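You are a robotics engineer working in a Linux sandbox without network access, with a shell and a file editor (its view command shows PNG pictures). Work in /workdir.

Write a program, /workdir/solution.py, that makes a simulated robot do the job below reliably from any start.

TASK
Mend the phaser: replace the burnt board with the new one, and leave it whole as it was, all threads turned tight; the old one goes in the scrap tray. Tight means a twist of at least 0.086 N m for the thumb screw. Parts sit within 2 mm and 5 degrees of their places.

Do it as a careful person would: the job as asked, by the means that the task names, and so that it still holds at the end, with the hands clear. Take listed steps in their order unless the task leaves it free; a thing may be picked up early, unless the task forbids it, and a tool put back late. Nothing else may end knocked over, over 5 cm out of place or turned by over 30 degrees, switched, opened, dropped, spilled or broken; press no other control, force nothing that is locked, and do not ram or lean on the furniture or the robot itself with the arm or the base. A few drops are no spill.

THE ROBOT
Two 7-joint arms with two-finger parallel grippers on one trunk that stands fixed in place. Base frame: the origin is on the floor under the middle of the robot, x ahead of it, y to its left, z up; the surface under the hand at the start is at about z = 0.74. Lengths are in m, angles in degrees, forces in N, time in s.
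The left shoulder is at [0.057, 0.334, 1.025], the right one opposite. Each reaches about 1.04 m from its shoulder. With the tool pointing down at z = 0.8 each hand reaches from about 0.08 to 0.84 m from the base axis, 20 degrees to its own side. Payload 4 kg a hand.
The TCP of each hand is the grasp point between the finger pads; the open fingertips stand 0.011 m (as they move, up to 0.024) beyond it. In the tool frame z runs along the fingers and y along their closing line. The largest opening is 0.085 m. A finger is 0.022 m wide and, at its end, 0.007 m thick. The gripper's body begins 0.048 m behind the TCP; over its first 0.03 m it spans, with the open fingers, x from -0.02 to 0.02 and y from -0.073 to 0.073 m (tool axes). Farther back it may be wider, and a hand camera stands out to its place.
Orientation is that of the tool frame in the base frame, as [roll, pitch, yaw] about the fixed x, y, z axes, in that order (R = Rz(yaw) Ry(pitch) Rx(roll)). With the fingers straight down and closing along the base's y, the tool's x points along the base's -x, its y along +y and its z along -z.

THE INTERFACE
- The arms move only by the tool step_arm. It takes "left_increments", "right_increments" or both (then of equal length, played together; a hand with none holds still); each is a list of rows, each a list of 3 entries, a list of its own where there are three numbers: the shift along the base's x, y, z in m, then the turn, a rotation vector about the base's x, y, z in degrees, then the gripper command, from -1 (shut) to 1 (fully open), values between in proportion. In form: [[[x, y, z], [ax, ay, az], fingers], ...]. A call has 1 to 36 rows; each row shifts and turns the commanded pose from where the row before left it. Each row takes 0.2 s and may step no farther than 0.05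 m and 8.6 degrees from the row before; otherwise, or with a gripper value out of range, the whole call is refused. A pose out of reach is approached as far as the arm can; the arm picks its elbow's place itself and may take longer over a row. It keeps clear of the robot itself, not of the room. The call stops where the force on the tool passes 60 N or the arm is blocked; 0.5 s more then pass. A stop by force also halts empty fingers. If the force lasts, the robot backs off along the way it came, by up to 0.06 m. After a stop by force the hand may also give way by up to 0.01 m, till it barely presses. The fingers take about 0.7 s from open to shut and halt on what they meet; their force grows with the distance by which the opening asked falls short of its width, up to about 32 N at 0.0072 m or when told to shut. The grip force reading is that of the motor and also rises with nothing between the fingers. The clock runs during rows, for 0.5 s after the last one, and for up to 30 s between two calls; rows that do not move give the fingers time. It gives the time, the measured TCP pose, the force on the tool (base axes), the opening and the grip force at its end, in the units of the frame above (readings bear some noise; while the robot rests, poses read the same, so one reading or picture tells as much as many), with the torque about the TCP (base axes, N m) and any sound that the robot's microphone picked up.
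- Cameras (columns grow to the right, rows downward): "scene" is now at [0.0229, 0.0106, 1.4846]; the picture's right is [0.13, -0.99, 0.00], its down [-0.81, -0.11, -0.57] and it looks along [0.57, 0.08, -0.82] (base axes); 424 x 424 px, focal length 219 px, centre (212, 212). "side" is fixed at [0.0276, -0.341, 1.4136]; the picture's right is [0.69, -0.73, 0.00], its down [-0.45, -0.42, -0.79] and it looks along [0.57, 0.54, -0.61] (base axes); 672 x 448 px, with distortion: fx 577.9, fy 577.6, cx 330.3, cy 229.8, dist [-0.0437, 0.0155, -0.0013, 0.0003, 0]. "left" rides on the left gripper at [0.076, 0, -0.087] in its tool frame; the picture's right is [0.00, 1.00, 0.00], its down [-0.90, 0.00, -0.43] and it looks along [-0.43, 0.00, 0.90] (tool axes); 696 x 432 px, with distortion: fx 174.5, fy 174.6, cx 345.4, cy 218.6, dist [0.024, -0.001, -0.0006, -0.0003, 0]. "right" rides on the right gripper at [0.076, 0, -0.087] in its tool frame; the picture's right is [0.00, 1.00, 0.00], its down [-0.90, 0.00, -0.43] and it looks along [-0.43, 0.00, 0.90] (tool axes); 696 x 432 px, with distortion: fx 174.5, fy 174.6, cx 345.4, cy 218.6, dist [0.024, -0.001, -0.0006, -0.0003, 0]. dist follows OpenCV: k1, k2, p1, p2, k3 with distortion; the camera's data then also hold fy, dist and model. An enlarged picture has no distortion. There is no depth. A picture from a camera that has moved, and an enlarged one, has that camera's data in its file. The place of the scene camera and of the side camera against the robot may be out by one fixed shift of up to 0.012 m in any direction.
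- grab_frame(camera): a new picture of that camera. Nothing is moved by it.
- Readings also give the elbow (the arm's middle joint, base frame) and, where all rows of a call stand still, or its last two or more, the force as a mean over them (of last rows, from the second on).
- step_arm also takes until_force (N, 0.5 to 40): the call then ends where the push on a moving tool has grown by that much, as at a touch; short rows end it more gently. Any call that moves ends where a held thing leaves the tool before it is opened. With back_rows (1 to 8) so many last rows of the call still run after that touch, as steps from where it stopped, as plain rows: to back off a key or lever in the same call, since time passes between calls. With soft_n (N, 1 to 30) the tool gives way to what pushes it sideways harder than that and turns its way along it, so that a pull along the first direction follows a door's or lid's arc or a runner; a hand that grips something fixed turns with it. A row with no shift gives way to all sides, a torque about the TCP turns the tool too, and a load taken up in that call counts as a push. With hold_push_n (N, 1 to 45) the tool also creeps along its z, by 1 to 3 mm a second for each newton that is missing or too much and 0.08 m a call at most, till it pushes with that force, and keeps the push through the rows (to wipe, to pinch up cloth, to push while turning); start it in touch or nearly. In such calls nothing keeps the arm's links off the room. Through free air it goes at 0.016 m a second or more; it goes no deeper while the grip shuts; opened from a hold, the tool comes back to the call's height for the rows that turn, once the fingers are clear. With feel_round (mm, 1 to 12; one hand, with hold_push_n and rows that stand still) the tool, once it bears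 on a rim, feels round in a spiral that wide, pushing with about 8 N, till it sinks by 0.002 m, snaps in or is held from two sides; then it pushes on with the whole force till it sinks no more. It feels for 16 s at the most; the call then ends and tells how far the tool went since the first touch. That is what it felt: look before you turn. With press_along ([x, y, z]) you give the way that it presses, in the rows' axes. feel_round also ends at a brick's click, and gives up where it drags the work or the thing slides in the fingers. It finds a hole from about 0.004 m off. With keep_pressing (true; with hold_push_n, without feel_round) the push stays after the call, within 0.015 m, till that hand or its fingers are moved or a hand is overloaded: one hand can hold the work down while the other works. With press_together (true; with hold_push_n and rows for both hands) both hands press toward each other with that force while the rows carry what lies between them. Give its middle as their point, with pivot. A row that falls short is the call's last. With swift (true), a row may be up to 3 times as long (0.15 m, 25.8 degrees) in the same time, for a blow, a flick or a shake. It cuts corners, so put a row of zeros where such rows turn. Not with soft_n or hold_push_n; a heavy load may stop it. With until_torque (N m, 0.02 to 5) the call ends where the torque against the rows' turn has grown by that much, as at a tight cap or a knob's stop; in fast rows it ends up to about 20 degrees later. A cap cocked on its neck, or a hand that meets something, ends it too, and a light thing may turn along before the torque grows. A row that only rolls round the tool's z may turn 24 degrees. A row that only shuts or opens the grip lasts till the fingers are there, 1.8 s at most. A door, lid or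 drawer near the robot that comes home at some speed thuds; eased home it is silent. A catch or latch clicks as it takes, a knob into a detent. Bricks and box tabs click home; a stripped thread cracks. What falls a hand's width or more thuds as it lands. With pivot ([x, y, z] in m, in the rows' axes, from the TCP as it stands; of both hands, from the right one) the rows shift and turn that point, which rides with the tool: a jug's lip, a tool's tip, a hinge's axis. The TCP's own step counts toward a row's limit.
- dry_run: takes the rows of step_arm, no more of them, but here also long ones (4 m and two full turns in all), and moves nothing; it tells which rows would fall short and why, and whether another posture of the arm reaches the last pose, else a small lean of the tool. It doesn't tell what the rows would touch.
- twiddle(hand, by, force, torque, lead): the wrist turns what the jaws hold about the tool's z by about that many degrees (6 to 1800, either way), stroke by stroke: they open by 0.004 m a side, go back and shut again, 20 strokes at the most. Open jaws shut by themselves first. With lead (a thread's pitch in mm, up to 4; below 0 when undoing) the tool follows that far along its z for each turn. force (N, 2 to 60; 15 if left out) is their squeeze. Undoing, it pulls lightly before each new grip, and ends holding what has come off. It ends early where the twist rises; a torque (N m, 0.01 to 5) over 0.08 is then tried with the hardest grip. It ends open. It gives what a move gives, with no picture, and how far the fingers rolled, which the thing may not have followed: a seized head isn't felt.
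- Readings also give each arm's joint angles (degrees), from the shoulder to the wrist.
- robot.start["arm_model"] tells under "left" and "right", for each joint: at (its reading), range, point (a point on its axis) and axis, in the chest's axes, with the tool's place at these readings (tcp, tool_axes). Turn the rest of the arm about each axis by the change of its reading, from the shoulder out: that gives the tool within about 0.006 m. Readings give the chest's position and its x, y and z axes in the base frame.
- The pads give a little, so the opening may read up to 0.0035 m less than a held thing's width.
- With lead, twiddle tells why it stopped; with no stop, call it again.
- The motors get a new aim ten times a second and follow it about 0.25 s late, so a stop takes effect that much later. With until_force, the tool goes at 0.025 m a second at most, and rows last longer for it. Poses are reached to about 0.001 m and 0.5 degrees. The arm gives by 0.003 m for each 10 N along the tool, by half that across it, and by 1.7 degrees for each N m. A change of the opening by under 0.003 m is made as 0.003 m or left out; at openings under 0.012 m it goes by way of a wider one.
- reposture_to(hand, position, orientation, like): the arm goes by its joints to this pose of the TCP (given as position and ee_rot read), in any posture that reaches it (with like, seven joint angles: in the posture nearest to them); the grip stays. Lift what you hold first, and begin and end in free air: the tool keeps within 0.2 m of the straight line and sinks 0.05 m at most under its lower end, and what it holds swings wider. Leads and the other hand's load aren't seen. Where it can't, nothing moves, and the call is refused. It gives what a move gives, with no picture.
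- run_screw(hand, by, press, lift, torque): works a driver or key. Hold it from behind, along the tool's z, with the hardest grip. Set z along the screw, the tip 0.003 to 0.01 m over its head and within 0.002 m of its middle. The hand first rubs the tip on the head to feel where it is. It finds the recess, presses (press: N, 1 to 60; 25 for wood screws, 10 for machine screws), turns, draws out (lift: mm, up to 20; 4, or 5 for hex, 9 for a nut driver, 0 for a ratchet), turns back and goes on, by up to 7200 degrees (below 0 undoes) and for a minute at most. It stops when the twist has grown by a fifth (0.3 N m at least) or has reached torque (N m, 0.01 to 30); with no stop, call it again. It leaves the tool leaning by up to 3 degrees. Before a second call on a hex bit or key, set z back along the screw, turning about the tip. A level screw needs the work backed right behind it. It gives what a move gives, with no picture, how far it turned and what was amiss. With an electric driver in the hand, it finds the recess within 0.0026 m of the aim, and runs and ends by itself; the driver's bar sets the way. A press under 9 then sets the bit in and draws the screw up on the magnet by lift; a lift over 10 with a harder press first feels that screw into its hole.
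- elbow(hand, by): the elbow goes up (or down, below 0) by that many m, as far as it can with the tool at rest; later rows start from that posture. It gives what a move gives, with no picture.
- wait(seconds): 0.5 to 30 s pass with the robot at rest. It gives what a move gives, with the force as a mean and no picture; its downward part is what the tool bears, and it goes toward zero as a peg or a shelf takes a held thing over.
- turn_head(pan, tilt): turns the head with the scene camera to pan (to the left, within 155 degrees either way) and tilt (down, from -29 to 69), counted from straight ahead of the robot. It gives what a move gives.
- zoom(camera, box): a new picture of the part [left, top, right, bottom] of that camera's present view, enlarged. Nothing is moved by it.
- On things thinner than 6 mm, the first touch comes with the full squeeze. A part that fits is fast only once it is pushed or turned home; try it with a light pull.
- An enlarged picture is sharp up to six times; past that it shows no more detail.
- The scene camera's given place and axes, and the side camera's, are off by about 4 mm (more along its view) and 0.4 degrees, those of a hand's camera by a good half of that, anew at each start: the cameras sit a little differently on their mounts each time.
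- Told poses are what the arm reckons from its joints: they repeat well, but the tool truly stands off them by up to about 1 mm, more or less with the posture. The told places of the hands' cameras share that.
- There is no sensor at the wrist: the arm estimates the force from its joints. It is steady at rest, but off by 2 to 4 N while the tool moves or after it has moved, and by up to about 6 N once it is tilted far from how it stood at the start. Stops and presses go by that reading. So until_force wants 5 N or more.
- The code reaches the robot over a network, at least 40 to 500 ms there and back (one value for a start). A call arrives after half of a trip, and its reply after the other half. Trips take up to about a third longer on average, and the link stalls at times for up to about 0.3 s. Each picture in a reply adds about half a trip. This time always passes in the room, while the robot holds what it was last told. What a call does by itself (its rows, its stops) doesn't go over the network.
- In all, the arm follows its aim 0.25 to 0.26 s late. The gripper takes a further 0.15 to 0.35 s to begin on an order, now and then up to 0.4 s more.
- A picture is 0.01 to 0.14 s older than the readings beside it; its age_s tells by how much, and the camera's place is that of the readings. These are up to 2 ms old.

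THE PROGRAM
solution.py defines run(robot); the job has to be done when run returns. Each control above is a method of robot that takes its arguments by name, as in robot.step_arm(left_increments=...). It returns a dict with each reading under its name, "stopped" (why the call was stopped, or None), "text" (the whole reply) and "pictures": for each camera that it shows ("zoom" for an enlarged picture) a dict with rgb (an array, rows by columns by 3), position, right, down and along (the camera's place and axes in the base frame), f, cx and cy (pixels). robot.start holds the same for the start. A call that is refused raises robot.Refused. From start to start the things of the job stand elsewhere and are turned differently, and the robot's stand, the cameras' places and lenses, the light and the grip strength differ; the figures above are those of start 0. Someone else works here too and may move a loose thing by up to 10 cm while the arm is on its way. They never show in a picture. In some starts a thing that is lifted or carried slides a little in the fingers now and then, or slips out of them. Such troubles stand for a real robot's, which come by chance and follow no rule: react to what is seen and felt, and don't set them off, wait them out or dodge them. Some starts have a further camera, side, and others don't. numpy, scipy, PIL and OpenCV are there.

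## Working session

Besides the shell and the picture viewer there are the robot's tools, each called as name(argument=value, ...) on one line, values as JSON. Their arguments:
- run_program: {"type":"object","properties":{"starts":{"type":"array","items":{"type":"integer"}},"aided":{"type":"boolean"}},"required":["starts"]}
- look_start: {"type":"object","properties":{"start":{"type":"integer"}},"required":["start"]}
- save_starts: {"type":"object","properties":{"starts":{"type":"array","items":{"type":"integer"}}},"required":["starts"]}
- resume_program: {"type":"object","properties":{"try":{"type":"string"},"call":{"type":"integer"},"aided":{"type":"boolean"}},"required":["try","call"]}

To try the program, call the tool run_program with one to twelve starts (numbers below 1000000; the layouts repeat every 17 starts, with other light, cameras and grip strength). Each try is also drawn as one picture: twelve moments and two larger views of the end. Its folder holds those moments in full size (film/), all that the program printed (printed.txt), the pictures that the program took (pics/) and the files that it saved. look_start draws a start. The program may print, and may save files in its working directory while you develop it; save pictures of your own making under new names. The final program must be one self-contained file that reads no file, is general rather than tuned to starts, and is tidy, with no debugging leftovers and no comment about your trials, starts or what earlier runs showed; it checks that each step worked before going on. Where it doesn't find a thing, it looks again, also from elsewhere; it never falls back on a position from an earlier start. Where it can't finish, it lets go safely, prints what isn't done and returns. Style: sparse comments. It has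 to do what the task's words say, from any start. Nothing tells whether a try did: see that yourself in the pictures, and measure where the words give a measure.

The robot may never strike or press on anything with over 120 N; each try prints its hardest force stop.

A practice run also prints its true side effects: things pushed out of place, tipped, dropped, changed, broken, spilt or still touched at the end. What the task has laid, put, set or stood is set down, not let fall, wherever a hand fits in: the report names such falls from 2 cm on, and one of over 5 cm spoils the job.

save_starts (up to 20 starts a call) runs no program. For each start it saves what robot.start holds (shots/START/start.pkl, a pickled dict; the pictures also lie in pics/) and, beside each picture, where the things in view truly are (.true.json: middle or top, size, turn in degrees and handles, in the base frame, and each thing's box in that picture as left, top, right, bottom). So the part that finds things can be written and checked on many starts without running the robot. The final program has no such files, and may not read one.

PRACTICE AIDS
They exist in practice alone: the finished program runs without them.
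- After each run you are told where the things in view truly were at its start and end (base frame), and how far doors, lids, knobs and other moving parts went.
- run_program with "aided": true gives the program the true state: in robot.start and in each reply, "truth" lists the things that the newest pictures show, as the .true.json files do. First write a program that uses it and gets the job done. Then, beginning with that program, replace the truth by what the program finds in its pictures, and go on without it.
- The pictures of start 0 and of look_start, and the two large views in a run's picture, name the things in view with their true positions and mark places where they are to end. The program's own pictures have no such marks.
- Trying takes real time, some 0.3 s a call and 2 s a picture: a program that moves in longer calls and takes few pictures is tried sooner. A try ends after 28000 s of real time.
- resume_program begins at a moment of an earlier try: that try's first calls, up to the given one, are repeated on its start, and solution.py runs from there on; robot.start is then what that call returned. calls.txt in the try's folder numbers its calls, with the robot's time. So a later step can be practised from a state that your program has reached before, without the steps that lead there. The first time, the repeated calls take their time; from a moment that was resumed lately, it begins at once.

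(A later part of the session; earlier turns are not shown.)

run_program(starts=[155,156,157,158,159,160,161,162,163,164,165,166])

```text
start 155: the program ran to its end; ended at 926 s after 349 calls; force stops 0; side effects: none; picture: runs/090_start155/film.png
truly, at the start (base frame, m): back plate middle [0.55, -0.06, 0.813], turned -90.0 degrees; new board middle [0.309, 0.004, 0.752], turned -45.0 degrees; thumb screw middle [0.55, -0.007, 0.813], turned -90.0 degrees; thumb screw middle [0.55, -0.112, 0.813], turned -90.0 degrees; scrap top [0.612, -0.243, 0.744], turned -90.0 degrees; bone top nut middle [0.515, 0.351, 0.753], turned 0.0 degrees; phaser pedal middle [0.55, -0.06, 0.783], turned -90.0 degrees; bush washer middle [0.533, 0.399, 0.757], turned -90.0 degrees; bush nut middle [0.495, 0.399, 0.752], turned -39.0 degrees; bush washer middle [0.533, 0.441, 0.757], turned -90.0 degrees; screw block middle [0.505, -0.23, 0.749], turned -90.0 degrees; bush nut middle [0.495, 0.441, 0.752], turned -56.0 degrees; fittings board middle [0.515, 0.435, 0.748], turned -90.0 degrees; pole piece middle [0.532, -0.346, 0.759], turned -90.0 degrees; pole piece middle [0.532, -0.378, 0.759], turned -90.0 degrees; pole piece middle [0.568, -0.346, 0.759], turned -90.0 degrees
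truly, at the end (base frame, m): back plate middle [0.55, -0.059, 0.813], turned -90.0 degrees; new board middle [0.549, -0.045, 0.792], turned -91.0 degrees; thumb screw middle [0.549, -0.007, 0.813], turned 57.0 degrees; thumb screw middle [0.55, -0.112, 0.813], turned 45.0 degrees; burnt board middle [0.61, -0.242, 0.756], turned -89.0 degrees; scrap top [0.612, -0.243, 0.744], turned -90.0 degrees; bush nut middle [0.495, 0.399, 0.752], turned -39.0 degrees; bone top nut middle [0.515, 0.351, 0.753], turned 0.0 degrees; bush nut middle [0.495, 0.441, 0.752], turned -56.0 degrees; pole piece middle [0.532, -0.346, 0.759], turned -90.0 degrees; pole piece middle [0.532, -0.378, 0.759], turned -90.0 degrees; ukulele neck middle [0.41, 0.548, 0.767], turned -90.0 degrees; pole piece middle [0.532, -0.41, 0.759], turned -90.0 degrees; bush washer middle [0.533, 0.399, 0.757], turned -90.0 degrees; pole piece middle [0.532, -0.442, 0.759], turned -90.0 degrees; bush nut middle [0.495, 0.483, 0.752], turned -73.0 degrees
ran through at 926 s

start 156: the program ran to its end; ended at 978 s after 361 calls; force stops 0; side effects: none; picture: runs/090_start156/film.png
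truly, at the start (base frame, m): back plate middle [0.6, -0.01, 0.813], turned -90.0 degrees; new board middle [0.663, 0.225, 0.752], turned -143.0 degrees; thumb screw middle [0.6, 0.043, 0.813], turned -90.0 degrees; thumb screw middle [0.6, -0.063, 0.813], turned -90.0 degrees; scrap top [0.662, -0.193, 0.744], turned -90.0 degrees; phaser pedal middle [0.6, -0.01, 0.783], turned -90.0 degrees; bone top nut middle [0.565, 0.401, 0.753], turned 0.0 degrees; screw block middle [0.555, -0.18, 0.749], turned -90.0 degrees; bush nut middle [0.545, 0.449, 0.752], turned -39.0 degrees; bush washer middle [0.583, 0.449, 0.757], turned -90.0 degrees; pole piece middle [0.582, -0.296, 0.759], turned -90.0 degrees; pole piece middle [0.582, -0.328, 0.759], turned -90.0 degrees; pole piece middle [0.618, -0.296, 0.759], turned -90.0 degrees; bush nut middle [0.545, 0.491, 0.752], turned -56.0 degrees; bush washer middle [0.583, 0.491, 0.757], turned -90.0 degrees; fittings board middle [0.565, 0.485, 0.748], turned -90.0 degrees
truly, at the end (base frame, m): back plate middle [0.6, -0.009, 0.813], turned -90.0 degrees; new board middle [0.6, 0.004, 0.792], turned -90.0 degrees; thumb screw middle [0.599, 0.043, 0.813], turned 54.0 degrees; thumb screw middle [0.6, -0.062, 0.813], turned 51.0 degrees; burnt board middle [0.659, -0.194, 0.756], turned -90.0 degrees; scrap top [0.662, -0.193, 0.744], turned -90.0 degrees; bush nut middle [0.545, 0.449, 0.752], turned -39.0 degrees; bone top nut middle [0.565, 0.401, 0.753], turned 0.0 degrees; pole piece middle [0.582, -0.36, 0.759], turned -90.0 degrees; pole piece middle [0.582, -0.296, 0.759], turned -90.0 degrees; bush nut middle [0.545, 0.491, 0.752], turned -56.0 degrees; ukulele neck middle [0.46, 0.598, 0.767], turned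 -90.0 degrees; bush washer middle [0.583, 0.449, 0.757], turned -90.0 degrees; pole block middle [0.6, -0.344, 0.748], turned -90.0 degrees; pole piece middle [0.618, -0.36, 0.759], turned -90.0 degrees; pole piece middle [0.618, -0.328, 0.759], turned -90.0 degrees
ran through at 978 s

start 157: the program ran to its end; ended at 923 s after 354 calls; force stops 0; side effects: none; picture: runs/090_start157/film.png
truly, at the start (base frame, m): back plate middle [0.7, -0.06, 0.813], turned -90.0 degrees; new board middle [0.589, 0.098, 0.752], turned 140.0 degrees; thumb screw middle [0.7, -0.007, 0.813], turned -90.0 degrees; thumb screw middle [0.7, -0.112, 0.813], turned -90.0 degrees; scrap top [0.762, -0.243, 0.744], turned -90.0 degrees; screw block middle [0.655, -0.23, 0.749], turned -90.0 degrees; pole piece middle [0.682, -0.346, 0.759], turned -90.0 degrees; pole piece middle [0.682, -0.378, 0.759], turned -90.0 degrees; pole piece middle [0.682, -0.41, 0.759], turned -90.0 degrees; pole piece middle [0.718, -0.346, 0.759], turned -90.0 degrees; pole piece middle [0.718, -0.378, 0.759], turned -90.0 degrees; pole piece middle [0.682, -0.442, 0.759], turned -90.0 degrees; pole block middle [0.7, -0.394, 0.748], turned -90.0 degrees; phaser pedal middle [0.7, -0.06, 0.783], turned -90.0 degrees; pole piece middle [0.718, -0.41, 0.759], turned -90.0 degrees; pole piece middle [0.718, -0.442, 0.759], turned -90.0 degrees
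truly, at the end (base frame, m): back plate middle [0.699, -0.059, 0.813], turned -90.0 degrees; new board middle [0.699, -0.045, 0.792], turned -90.0 degrees; thumb screw middle [0.699, -0.007, 0.813], turned 55.0 degrees; thumb screw middle [0.7, -0.112, 0.813], turned 57.0 degrees; burnt board middle [0.761, -0.242, 0.756], turned -98.0 degrees; scrap top [0.762, -0.243, 0.744], turned -90.0 degrees; ukulele neck middle [0.56, 0.548, 0.767], turned -90.0 degrees; neck stand middle [0.56, 0.532, 0.748], turned -90.0 degrees; bush nut middle [0.645, 0.399, 0.752], turned -39.0 degrees; bush nut middle [0.645, 0.441, 0.752], turned -56.0 degrees; bone top nut middle [0.665, 0.351, 0.753], turned 0.0 degrees; bush nut middle [0.645, 0.483, 0.752], turned -73.0 degrees; pole piece middle [0.682, -0.346, 0.759], turned -90.0 degrees; pole piece middle [0.682, -0.378, 0.759], turned -90.0 degrees; pole piece middle [0.682, -0.41, 0.759], turned -90.0 degrees; bush washer middle [0.683, 0.399, 0.757], turned -90.0 degrees
ran through at 923 s

start 158: the program ran to its end; ended at 906 s after 364 calls; force stops 0; side effects: none; picture: runs/090_start158/film.png
truly, at the start (base frame, m): back plate middle [0.55, -0.01, 0.813], turned -90.0 degrees; new board middle [0.44, 0.178, 0.752], turned -11.0 degrees; thumb screw middle [0.55, 0.043, 0.813], turned -90.0 degrees; thumb screw middle [0.55, -0.062, 0.813], turned -90.0 degrees; scrap top [0.612, -0.193, 0.744], turned -90.0 degrees; phaser pedal middle [0.55, -0.01, 0.783], turned -90.0 degrees; screw block middle [0.505, -0.18, 0.749], turned -90.0 degrees; pole piece middle [0.532, -0.296, 0.759], turned -90.0 degrees; pole piece middle [0.532, -0.328, 0.759], turned -90.0 degrees; pole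 piece middle [0.568, -0.296, 0.759], turned -90.0 degrees; pole piece middle [0.532, -0.36, 0.759], turned -90.0 degrees; pole piece middle [0.568, -0.328, 0.759], turned -90.0 degrees; pole block middle [0.55, -0.344, 0.748], turned -90.0 degrees; bone top nut middle [0.515, 0.401, 0.753], turned 0.0 degrees; pole piece middle [0.532, -0.392, 0.759], turned -90.0 degrees; pole piece middle [0.568, -0.36, 0.759], turned -90.0 degrees
truly, at the end (base frame, m): back plate middle [0.549, -0.01, 0.813], turned -90.0 degrees; new board middle [0.549, 0.004, 0.792], turned -90.0 degrees; thumb screw middle [0.549, 0.042, 0.813], turned 45.0 degrees; thumb screw middle [0.549, -0.063, 0.813], turned 28.0 degrees; burnt board middle [0.609, -0.193, 0.756], turned -90.0 degrees; scrap top [0.612, -0.193, 0.744], turned -90.0 degrees; bone top nut middle [0.515, 0.401, 0.753], turned 0.0 degrees; pole piece middle [0.532, -0.36, 0.759], turned -90.0 degrees; bush nut middle [0.495, 0.449, 0.752], turned -39.0 degrees; pole piece middle [0.532, -0.328, 0.759], turned -90.0 degrees; pole piece middle [0.532, -0.392, 0.759], turned -90.0 degrees; pole piece middle [0.532, -0.296, 0.759], turned -90.0 degrees; bush washer middle [0.533, 0.449, 0.757], turned -90.0 degrees; bush nut middle [0.495, 0.491, 0.752], turned -56.0 degrees; pole piece middle [0.568, -0.36, 0.759], turned -90.0 degrees; pole block middle [0.55, -0.344, 0.748], turned -90.0 degrees
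ran through at 906 s

start 159: the program ran to its end; ended at 966 s after 370 calls; force stops 0; side effects: none; picture: runs/090_start159/film.png
truly, at the start (base frame, m): back plate middle [0.65, 0.04, 0.813], turned -90.0 degrees; new board middle [0.488, 0.09, 0.752], turned 104.0 degrees; thumb screw middle [0.65, 0.093, 0.813], turned -90.0 degrees; thumb screw middle [0.65, -0.013, 0.813], turned -90.0 degrees; scrap top [0.712, -0.143, 0.744], turned -90.0 degrees; screw block middle [0.605, -0.13, 0.749], turned -90.0 degrees; pole piece middle [0.632, -0.246, 0.759], turned -90.0 degrees; pole piece middle [0.632, -0.278, 0.759], turned -90.0 degrees; pole piece middle [0.632, -0.31, 0.759], turned -90.0 degrees; pole piece middle [0.668, -0.246, 0.759], turned -90.0 degrees; pole piece middle [0.668, -0.278, 0.759], turned -90.0 degrees; phaser pedal middle [0.65, 0.04, 0.783], turned -90.0 degrees; pole block middle [0.65, -0.294, 0.748], turned -90.0 degrees; pole piece middle [0.632, -0.342, 0.759], turned -90.0 degrees; pole piece middle [0.668, -0.31, 0.759], turned -90.0 degrees; scrap tray middle [0.712, -0.143, 0.751], turned -90.0 degrees
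truly, at the end (base frame, m): back plate middle [0.65, 0.041, 0.813], turned -90.0 degrees; new board middle [0.65, 0.054, 0.792], turned -89.0 degrees; thumb screw middle [0.649, 0.093, 0.813], turned 142.0 degrees; thumb screw middle [0.65, -0.012, 0.813], turned 36.0 degrees; burnt board middle [0.711, -0.143, 0.756], turned -90.0 degrees; scrap top [0.712, -0.143, 0.744], turned -90.0 degrees; pole piece middle [0.632, -0.342, 0.759], turned -90.0 degrees; pole piece middle [0.632, -0.31, 0.759], turned -90.0 degrees; bone top nut middle [0.615, 0.451, 0.753], turned 0.0 degrees; bush nut middle [0.595, 0.499, 0.752], turned -39.0 degrees; pole piece middle [0.632, -0.278, 0.759], turned -90.0 degrees; pole piece middle [0.632, -0.246, 0.759], turned -90.0 degrees; bush nut middle [0.595, 0.541, 0.752], turned -56.0 degrees; pole piece middle [0.668, -0.342, 0.759], turned -90.0 degrees; pole block middle [0.65, -0.294, 0.748], turned -90.0 degrees; bush washer middle [0.633, 0.499, 0.757], turned -90.0 degrees
ran through at 966 s

start 160: the program ran to its end; ended at 879 s after 370 calls; force stops 0; side effects: none; picture: runs/090_start160/film.png
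truly, at the start (base frame, m): back plate middle [0.55, -0.01, 0.813], turned -90.0 degrees; new board middle [0.391, 0.035, 0.752], turned 162.0 degrees; thumb screw middle [0.55, 0.043, 0.813], turned -90.0 degrees; thumb screw middle [0.55, -0.063, 0.813], turned -90.0 degrees; scrap top [0.612, -0.193, 0.744], turned -90.0 degrees; screw block middle [0.505, -0.18, 0.749], turned -90.0 degrees; phaser pedal middle [0.55, -0.01, 0.783], turned -90.0 degrees; pole piece middle [0.532, -0.296, 0.759], turned -90.0 degrees; pole piece middle [0.532, -0.328, 0.759], turned -90.0 degrees; pole piece middle [0.568, -0.296, 0.759], turned -90.0 degrees; pole piece middle [0.568, -0.328, 0.759], turned -90.0 degrees; pole piece middle [0.532, -0.36, 0.759], turned -90.0 degrees; scrap tray middle [0.612, -0.193, 0.751], turned -90.0 degrees; pole block middle [0.55, -0.344, 0.748], turned -90.0 degrees; pole piece middle [0.568, -0.36, 0.759], turned -90.0 degrees; pole piece middle [0.532, -0.392, 0.759], turned -90.0 degrees
truly, at the end (base frame, m): back plate middle [0.55, -0.011, 0.813], turned -90.0 degrees; new board middle [0.55, 0.004, 0.792], turned -90.0 degrees; thumb screw middle [0.549, 0.042, 0.813], turned 52.0 degrees; thumb screw middle [0.55, -0.063, 0.813], turned 35.0 degrees; burnt board middle [0.61, -0.192, 0.756], turned -90.0 degrees; scrap top [0.612, -0.193, 0.744], turned -90.0 degrees; bone top nut middle [0.515, 0.401, 0.753], turned 0.0 degrees; pole piece middle [0.532, -0.36, 0.759], turned -90.0 degrees; bush nut middle [0.495, 0.449, 0.752], turned -39.0 degrees; pole piece middle [0.532, -0.328, 0.759], turned -90.0 degrees; pole piece middle [0.532, -0.392, 0.759], turned -90.0 degrees; pole piece middle [0.532, -0.296, 0.759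], turned -90.0 degrees; bush nut middle [0.495, 0.491, 0.752], turned -56.0 degrees; bush washer middle [0.533, 0.449, 0.757], turned -90.0 degrees; pole piece middle [0.568, -0.36, 0.759], turned -90.0 degrees; pole block middle [0.55, -0.344, 0.748], turned -90.0 degrees
ran through at 879 s

start 161: the program ran to its end; ended at 902 s after 347 calls; force stops 0; side effects: none; picture: runs/090_start161/film.png
truly, at the start (base frame, m): back plate middle [0.55, -0.11, 0.813], turned -90.0 degrees; new board middle [0.425, -0.056, 0.752], turned 94.0 degrees; thumb screw middle [0.55, -0.057, 0.813], turned -90.0 degrees; thumb screw middle [0.55, -0.162, 0.813], turned -90.0 degrees; scrap top [0.612, -0.293, 0.744], turned -90.0 degrees; phaser pedal middle [0.55, -0.11, 0.783], turned -90.0 degrees; pole piece middle [0.532, -0.396, 0.759], turned -90.0 degrees; bone top nut middle [0.515, 0.301, 0.753], turned 0.0 degrees; pole piece middle [0.532, -0.428, 0.759], turned -90.0 degrees; screw block middle [0.505, -0.28, 0.749], turned -90.0 degrees; pole piece middle [0.568, -0.396, 0.759], turned -90.0 degrees; pole piece middle [0.532, -0.46, 0.759], turned -90.0 degrees; pole piece middle [0.568, -0.428, 0.759], turned -90.0 degrees; pole piece middle [0.532, -0.492, 0.759], turned -90.0 degrees; pole block middle [0.55, -0.444, 0.748], turned -90.0 degrees; pole piece middle [0.568, -0.46, 0.759], turned -90.0 degrees
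truly, at the end (base frame, m): back plate middle [0.55, -0.109, 0.813], turned -89.0 degrees; new board middle [0.55, -0.095, 0.792], turned -90.0 degrees; thumb screw middle [0.549, -0.057, 0.813], turned 30.0 degrees; thumb screw middle [0.55, -0.162, 0.813], turned 27.0 degrees; burnt board middle [0.609, -0.293, 0.756], turned -90.0 degrees; scrap top [0.612, -0.293, 0.744], turned -90.0 degrees; ukulele neck middle [0.41, 0.498, 0.767], turned -90.0 degrees; bush nut middle [0.495, 0.349, 0.752], turned -39.0 degrees; bush nut middle [0.495, 0.391, 0.752], turned -56.0 degrees; neck stand middle [0.41, 0.482, 0.748], turned -90.0 degrees; bush nut middle [0.495, 0.433, 0.752], turned -73.0 degrees; pole piece middle [0.532, -0.396, 0.759], turned -90.0 degrees; bone top nut middle [0.515, 0.301, 0.753], turned 0.0 degrees; bush washer middle [0.533, 0.349, 0.757], turned -90.0 degrees; bush washer middle [0.533, 0.391, 0.757], turned -90.0 degrees; screw block middle [0.505, -0.28, 0.749], turned -90.0 degrees
ran through at 902 s

start 162: the program ran to its end; ended at 1015 s after 380 calls; force stops 0; side effects: none; picture: runs/090_start162/film.png
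truly, at the start (base frame, m): back plate middle [0.7, -0.11, 0.813], turned -90.0 degrees; new board middle [0.602, 0.044, 0.752], turned 147.0 degrees; thumb screw middle [0.7, -0.057, 0.813], turned -90.0 degrees; thumb screw middle [0.7, -0.162, 0.813], turned -90.0 degrees; scrap top [0.762, -0.293, 0.744], turned -90.0 degrees; screw block middle [0.655, -0.28, 0.749], turned -90.0 degrees; pole piece middle [0.682, -0.396, 0.759], turned -90.0 degrees; pole piece middle [0.682, -0.428, 0.759], turned -90.0 degrees; pole piece middle [0.682, -0.46, 0.759], turned -90.0 degrees; pole piece middle [0.718, -0.396, 0.759], turned -90.0 degrees; pole piece middle [0.718, -0.428, 0.759], turned -90.0 degrees; pole block middle [0.7, -0.444, 0.748], turned -90.0 degrees; pole piece middle [0.682, -0.492, 0.759], turned -90.0 degrees; pole piece middle [0.718, -0.46, 0.759], turned -90.0 degrees; pole piece middle [0.718, -0.492, 0.759], turned -90.0 degrees; scrap tray middle [0.762, -0.293, 0.751], turned -90.0 degrees
truly, at the end (base frame, m): back plate middle [0.699, -0.11, 0.813], turned -90.0 degrees; new board middle [0.7, -0.096, 0.792], turned -90.0 degrees; thumb screw middle [0.699, -0.058, 0.813], turned 49.0 degrees; thumb screw middle [0.7, -0.163, 0.813], turned 36.0 degrees; burnt board middle [0.761, -0.292, 0.756], turned -90.0 degrees; scrap top [0.762, -0.293, 0.744], turned -90.0 degrees; ukulele neck middle [0.56, 0.498, 0.767], turned -90.0 degrees; neck stand middle [0.56, 0.482, 0.748], turned -90.0 degrees; bush nut middle [0.645, 0.349, 0.752], turned -39.0 degrees; bush nut middle [0.645, 0.391, 0.752], turned -56.0 degrees; bush nut middle [0.645, 0.433, 0.752], turned -73.0 degrees; bush nut middle [0.645, 0.475, 0.752], turned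 -90.0 degrees; screw block middle [0.655, -0.28, 0.749], turned -90.0 degrees; bone top nut middle [0.665, 0.301, 0.753], turned 0.0 degrees; fittings board middle [0.665, 0.385, 0.748], turned -90.0 degrees; pole piece middle [0.682, -0.396, 0.759], turned -90.0 degrees
ran through at 1015 s

start 163: the program ran to its end; ended at 948 s after 380 calls; force stops 0; side effects: none; picture: runs/090_start163/film.png
truly, at the start (base frame, m): back plate middle [0.7, -0.06, 0.813], turned -90.0 degrees; new board middle [0.716, 0.142, 0.752], turned -166.0 degrees; thumb screw middle [0.7, -0.007, 0.813], turned -90.0 degrees; thumb screw middle [0.7, -0.112, 0.813], turned -90.0 degrees; scrap top [0.762, -0.243, 0.744], turned -90.0 degrees; screw block middle [0.655, -0.23, 0.749], turned -90.0 degrees; pole piece middle [0.682, -0.346, 0.759], turned -90.0 degrees; pole piece middle [0.682, -0.378, 0.759], turned -90.0 degrees; pole piece middle [0.682, -0.41, 0.759], turned -90.0 degrees; pole piece middle [0.718, -0.346, 0.759], turned -90.0 degrees; pole piece middle [0.682, -0.442, 0.759], turned -90.0 degrees; pole piece middle [0.718, -0.378, 0.759], turned -90.0 degrees; pole block middle [0.7, -0.394, 0.748], turned -90.0 degrees; pole piece middle [0.718, -0.41, 0.759], turned -90.0 degrees; pole piece middle [0.718, -0.442, 0.759], turned -90.0 degrees; phaser pedal middle [0.7, -0.06, 0.783], turned -90.0 degrees
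truly, at the end (base frame, m): back plate middle [0.699, -0.059, 0.813], turned -90.0 degrees; new board middle [0.699, -0.045, 0.792], turned -90.0 degrees; thumb screw middle [0.699, -0.007, 0.813], turned 58.0 degrees; thumb screw middle [0.7, -0.112, 0.813], turned 36.0 degrees; burnt board middle [0.76, -0.243, 0.756], turned -90.0 degrees; scrap top [0.763, -0.243, 0.744], turned -90.0 degrees; ukulele neck middle [0.56, 0.548, 0.767], turned -90.0 degrees; neck stand middle [0.56, 0.532, 0.748], turned -90.0 degrees; bush nut middle [0.645, 0.399, 0.752], turned -39.0 degrees; bush nut middle [0.645, 0.441, 0.752], turned -56.0 degrees; bone top nut middle [0.665, 0.351, 0.753], turned 0.0 degrees; bush nut middle [0.645, 0.483, 0.752], turned -73.0 degrees; pole piece middle [0.682, -0.346, 0.759], turned -90.0 degrees; pole piece middle [0.682, -0.378, 0.759], turned -90.0 degrees; pole piece middle [0.682, -0.41, 0.759], turned -90.0 degrees; bush washer middle [0.683, 0.399, 0.757], turned -90.0 degrees
ran through at 948 s

start 164: the program ran to its end; ended at 945 s after 362 calls; force stops 0; side effects: none; picture: runs/090_start164/film.png
truly, at the start (base frame, m): back plate middle [0.55, -0.06, 0.813], turned -90.0 degrees; new board middle [0.363, 0.048, 0.752], turned -108.0 degrees; thumb screw middle [0.55, -0.007, 0.813], turned -90.0 degrees; thumb screw middle [0.55, -0.112, 0.813], turned -90.0 degrees; scrap top [0.612, -0.243, 0.744], turned -90.0 degrees; screw block middle [0.505, -0.23, 0.749], turned -90.0 degrees; pole piece middle [0.532, -0.346, 0.759], turned -90.0 degrees; phaser pedal middle [0.55, -0.06, 0.783], turned -90.0 degrees; pole piece middle [0.568, -0.346, 0.759], turned -90.0 degrees; scrap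 tray middle [0.612, -0.243, 0.751], turned -90.0 degrees; pole piece middle [0.532, -0.378, 0.759], turned -90.0 degrees; pole piece middle [0.568, -0.378, 0.759], turned -90.0 degrees; pole piece middle [0.532, -0.41, 0.759], turned -90.0 degrees; pole block middle [0.55, -0.394, 0.748], turned -90.0 degrees; pole piece middle [0.568, -0.41, 0.759], turned -90.0 degrees; pole piece middle [0.532, -0.442, 0.759], turned -90.0 degrees
truly, at the end (base frame, m): back plate middle [0.55, -0.059, 0.813], turned -90.0 degrees; new board middle [0.55, -0.046, 0.792], turned -90.0 degrees; thumb screw middle [0.549, -0.007, 0.813], turned 45.0 degrees; thumb screw middle [0.55, -0.112, 0.813], turned 34.0 degrees; burnt board middle [0.61, -0.243, 0.756], turned -90.0 degrees; scrap top [0.612, -0.243, 0.744], turned -90.0 degrees; bush nut middle [0.495, 0.399, 0.752], turned -39.0 degrees; bone top nut middle [0.515, 0.351, 0.753], turned 0.0 degrees; bush nut middle [0.495, 0.441, 0.752], turned -56.0 degrees; pole piece middle [0.532, -0.346, 0.759], turned -90.0 degrees; pole piece middle [0.532, -0.378, 0.759], turned -90.0 degrees; ukulele neck middle [0.41, 0.548, 0.767], turned -90.0 degrees; pole piece middle [0.532, -0.41, 0.759], turned -90.0 degrees; bush washer middle [0.533, 0.399, 0.757], turned -90.0 degrees; pole piece middle [0.532, -0.442, 0.759], turned -90.0 degrees; bush nut middle [0.495, 0.483, 0.752], turned -73.0 degrees
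ran through at 945 s

start 165: the program ran to its end; ended at 1060 s after 371 calls; force stops 0; side effects: none; picture: runs/090_start165/film.png
truly, at the start (base frame, m): back plate middle [0.6, -0.06, 0.813], turned -90.0 degrees; new board middle [0.681, 0.182, 0.752], turned 56.0 degrees; thumb screw middle [0.6, -0.007, 0.813], turned -90.0 degrees; thumb screw middle [0.6, -0.113, 0.813], turned -90.0 degrees; scrap top [0.662, -0.243, 0.744], turned -90.0 degrees; screw block middle [0.555, -0.23, 0.749], turned -90.0 degrees; phaser pedal middle [0.6, -0.06, 0.783], turned -90.0 degrees; bone top nut middle [0.565, 0.351, 0.753], turned 0.0 degrees; pole piece middle [0.582, -0.346, 0.759], turned -90.0 degrees; bush nut middle [0.545, 0.399, 0.752], turned -39.0 degrees; bush washer middle [0.583, 0.399, 0.757], turned -90.0 degrees; pole piece middle [0.582, -0.378, 0.759], turned -90.0 degrees; pole piece middle [0.618, -0.346, 0.759], turned -90.0 degrees; scrap tray middle [0.662, -0.243, 0.751], turned -90.0 degrees; bush nut middle [0.545, 0.441, 0.752], turned -56.0 degrees
truly, at the end (base frame, m): back plate middle [0.6, -0.06, 0.813], turned -90.0 degrees; new board middle [0.599, -0.046, 0.792], turned -90.0 degrees; thumb screw middle [0.599, -0.007, 0.813], turned 50.0 degrees; thumb screw middle [0.6, -0.112, 0.813], turned 46.0 degrees; burnt board middle [0.659, -0.242, 0.756], turned -90.0 degrees; scrap top [0.662, -0.243, 0.744], turned -90.0 degrees; ukulele neck middle [0.46, 0.548, 0.767], turned -90.0 degrees; bush nut middle [0.545, 0.399, 0.752], turned -39.0 degrees; bush nut middle [0.545, 0.441, 0.752], turned -56.0 degrees; bone top nut middle [0.565, 0.351, 0.753], turned 0.0 degrees; neck stand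 middle [0.46, 0.532, 0.748], turned -90.0 degrees; pole piece middle [0.582, -0.346, 0.759], turned -90.0 degrees; pole piece middle [0.582, -0.378, 0.759], turned -90.0 degrees; pole piece middle [0.582, -0.41, 0.759], turned -90.0 degrees; bush washer middle [0.583, 0.399, 0.757], turned -90.0 degrees; bush nut middle [0.545, 0.483, 0.752], turned -73.0 degrees
ran through at 1060 s

start 166: the program ran to its end; ended at 1016 s after 367 calls; force stops 0; side effects: none; picture: runs/090_start166/film.png
truly, at the start (base frame, m): back plate middle [0.65, 0.09, 0.813], turned -90.0 degrees; new board middle [0.506, 0.11, 0.752], turned -31.0 degrees; thumb screw middle [0.65, 0.143, 0.813], turned -90.0 degrees; thumb screw middle [0.65, 0.037, 0.813], turned -90.0 degrees; scrap top [0.712, -0.093, 0.744], turned -90.0 degrees; phaser pedal middle [0.65, 0.09, 0.783], turned -90.0 degrees; bone top nut middle [0.615, 0.501, 0.753], turned 0.0 degrees; pole piece middle [0.632, -0.196, 0.759], turned -90.0 degrees; pole piece middle [0.632, -0.228, 0.759], turned -90.0 degrees; bush nut middle [0.595, 0.549, 0.752], turned -39.0 degrees; screw block middle [0.605, -0.08, 0.749], turned -90.0 degrees; pole piece middle [0.632, -0.26, 0.759], turned -90.0 degrees; bush washer middle [0.633, 0.549, 0.757], turned -90.0 degrees; pole piece middle [0.632, -0.292, 0.759], turned -90.0 degrees; pole piece middle [0.668, -0.196, 0.759], turned -90.0 degrees; pole piece middle [0.668, -0.228, 0.759], turned -90.0 degrees
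truly, at the end (base frame, m): back plate middle [0.65, 0.09, 0.813], turned -90.0 degrees; new board middle [0.649, 0.104, 0.792], turned -90.0 degrees; thumb screw middle [0.649, 0.142, 0.813], turned 153.0 degrees; thumb screw middle [0.649, 0.037, 0.813], turned 35.0 degrees; burnt board middle [0.708, -0.094, 0.756], turned -90.0 degrees; scrap top [0.713, -0.093, 0.744], turned -90.0 degrees; pole piece middle [0.632, -0.292, 0.759], turned -90.0 degrees; pole piece middle [0.632, -0.26, 0.759], turned -90.0 degrees; bone top nut middle [0.615, 0.501, 0.753], turned 0.0 degrees; pole piece middle [0.632, -0.228, 0.759], turned -90.0 degrees; bush nut middle [0.595, 0.549, 0.752], turned -39.0 degrees; pole piece middle [0.668, -0.292, 0.759], turned -90.0 degrees; pole piece middle [0.632, -0.196, 0.759], turned -90.0 degrees; pole block middle [0.65, -0.244, 0.748], turned -90.0 degrees; pole piece middle [0.668, -0.26, 0.759], turned -90.0 degrees; bush washer middle [0.633, 0.549, 0.757], turned -90.0 degrees
ran through at 1016 s
```

```bash
cd /workdir; python dev/dg.py 090 | sed -E 's/s0 home [rl] [^;]*;?//'
```

```text
090_start155 probes 0.3 0.2 -0.8 -0.8 (0.3) -0.1 -0.6 -0.5 | 
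090_start156 probes 0.6 0.7 -1.0 -0.7 (0.5) -0.4 -0.4 -0.7 | 
090_start157 probes 0.9 0.5 -1.0 -0.9 (-0.0) -0.1 -0.5 -0.6 | s5 slid [-0.3, 0.0, 0.0, 6.4]
090_start158 probes 0.2 0.7 -1.0 -1.2 (0.3) -0.3 -0.7 -0.8 | s1 slid [-2.2, 0.0, 0.0, 0.0]; s5 slid [1.5, -0.4, 0.0, 0.2]; s7 slid [-0.6, 1.5, 0.0, 0.0]
090_start159 probes -0.1 -0.2 -0.8 -0.8 (0.3) -0.0 -0.5 -0.5 | 
090_start160 probes 0.3 0.3 -1.0 -0.8 (-0.1) 0.0 -0.5 -0.7 | s6 pick x0 False; s6 again
090_start161 probes 0.3 0.7 -1.1 -1.0 (0.6) -0.3 -0.5 -0.6 | 
090_start162 probes 1.0 0.6 -1.0 -0.9 (0.3) 0.0 -0.4 -0.4 | s6 pick x0 False; s6 again
090_start163 probes 1.0 0.4 -0.9 -0.5 (0.1) -0.0 -0.2 -0.5 | 
090_start164 probes 0.2 0.6 -1.0 -1.0 (0.2) -0.1 -0.9 -0.7 | 
090_start165 probes 0.3 -0.2 -0.6 -0.7 (0.1) -0.3 -0.7 -0.6 | 
090_start166 probes 0.6 0.0 -1.0 -1.0 (0.2) -0.2 -0.6 -0.4 | 
```

```bash
cd /workdir && ls && cat dev/build.py && wc -l src/*.py
```

```text
dev
lst.py
m.png
m1.png
m2.png
m3.png
mont.py
pics
runs
shots
solution.py
src
start0
# build.py [final] | [resume RUN STEP] [stop N] [extra FILE]
import sys,pickle,glob
a=sys.argv[1:]; s=''.join(open(f'/workdir/src/{f}.py').read() for f in ('a_head','b_see','b_things','c_hand','d_job'))
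if 'final' not in a:
    s+=open('/workdir/dev/trace.py').read()
    if 'resume' in a:
        i=a.index('resume'); d=glob.glob('/workdir/runs/'+a[i+1]+'*')[0]; r=pickle.load(open(d+'/saved.pkl','rb'))[int(a[i+2])]
        s+='RESUME = %r\n'%r; print('resume',d.split('/')[-1],'call',r['calls'])
    if 'stop' in a: s+='STOP = %s\n'%a[a.index('stop')+1]
    if 'extra' in a: s+=open(a[a.index('extra')+1]).read()
open('/workdir/solution.py','w').write(s); compile(s,'solution.py','exec')
   62 src/a_head.py
  221 src/b_see.py
  236 src/b_things.py
  198 src/c_hand.py
  693 src/d_job.py
 1410 total
```

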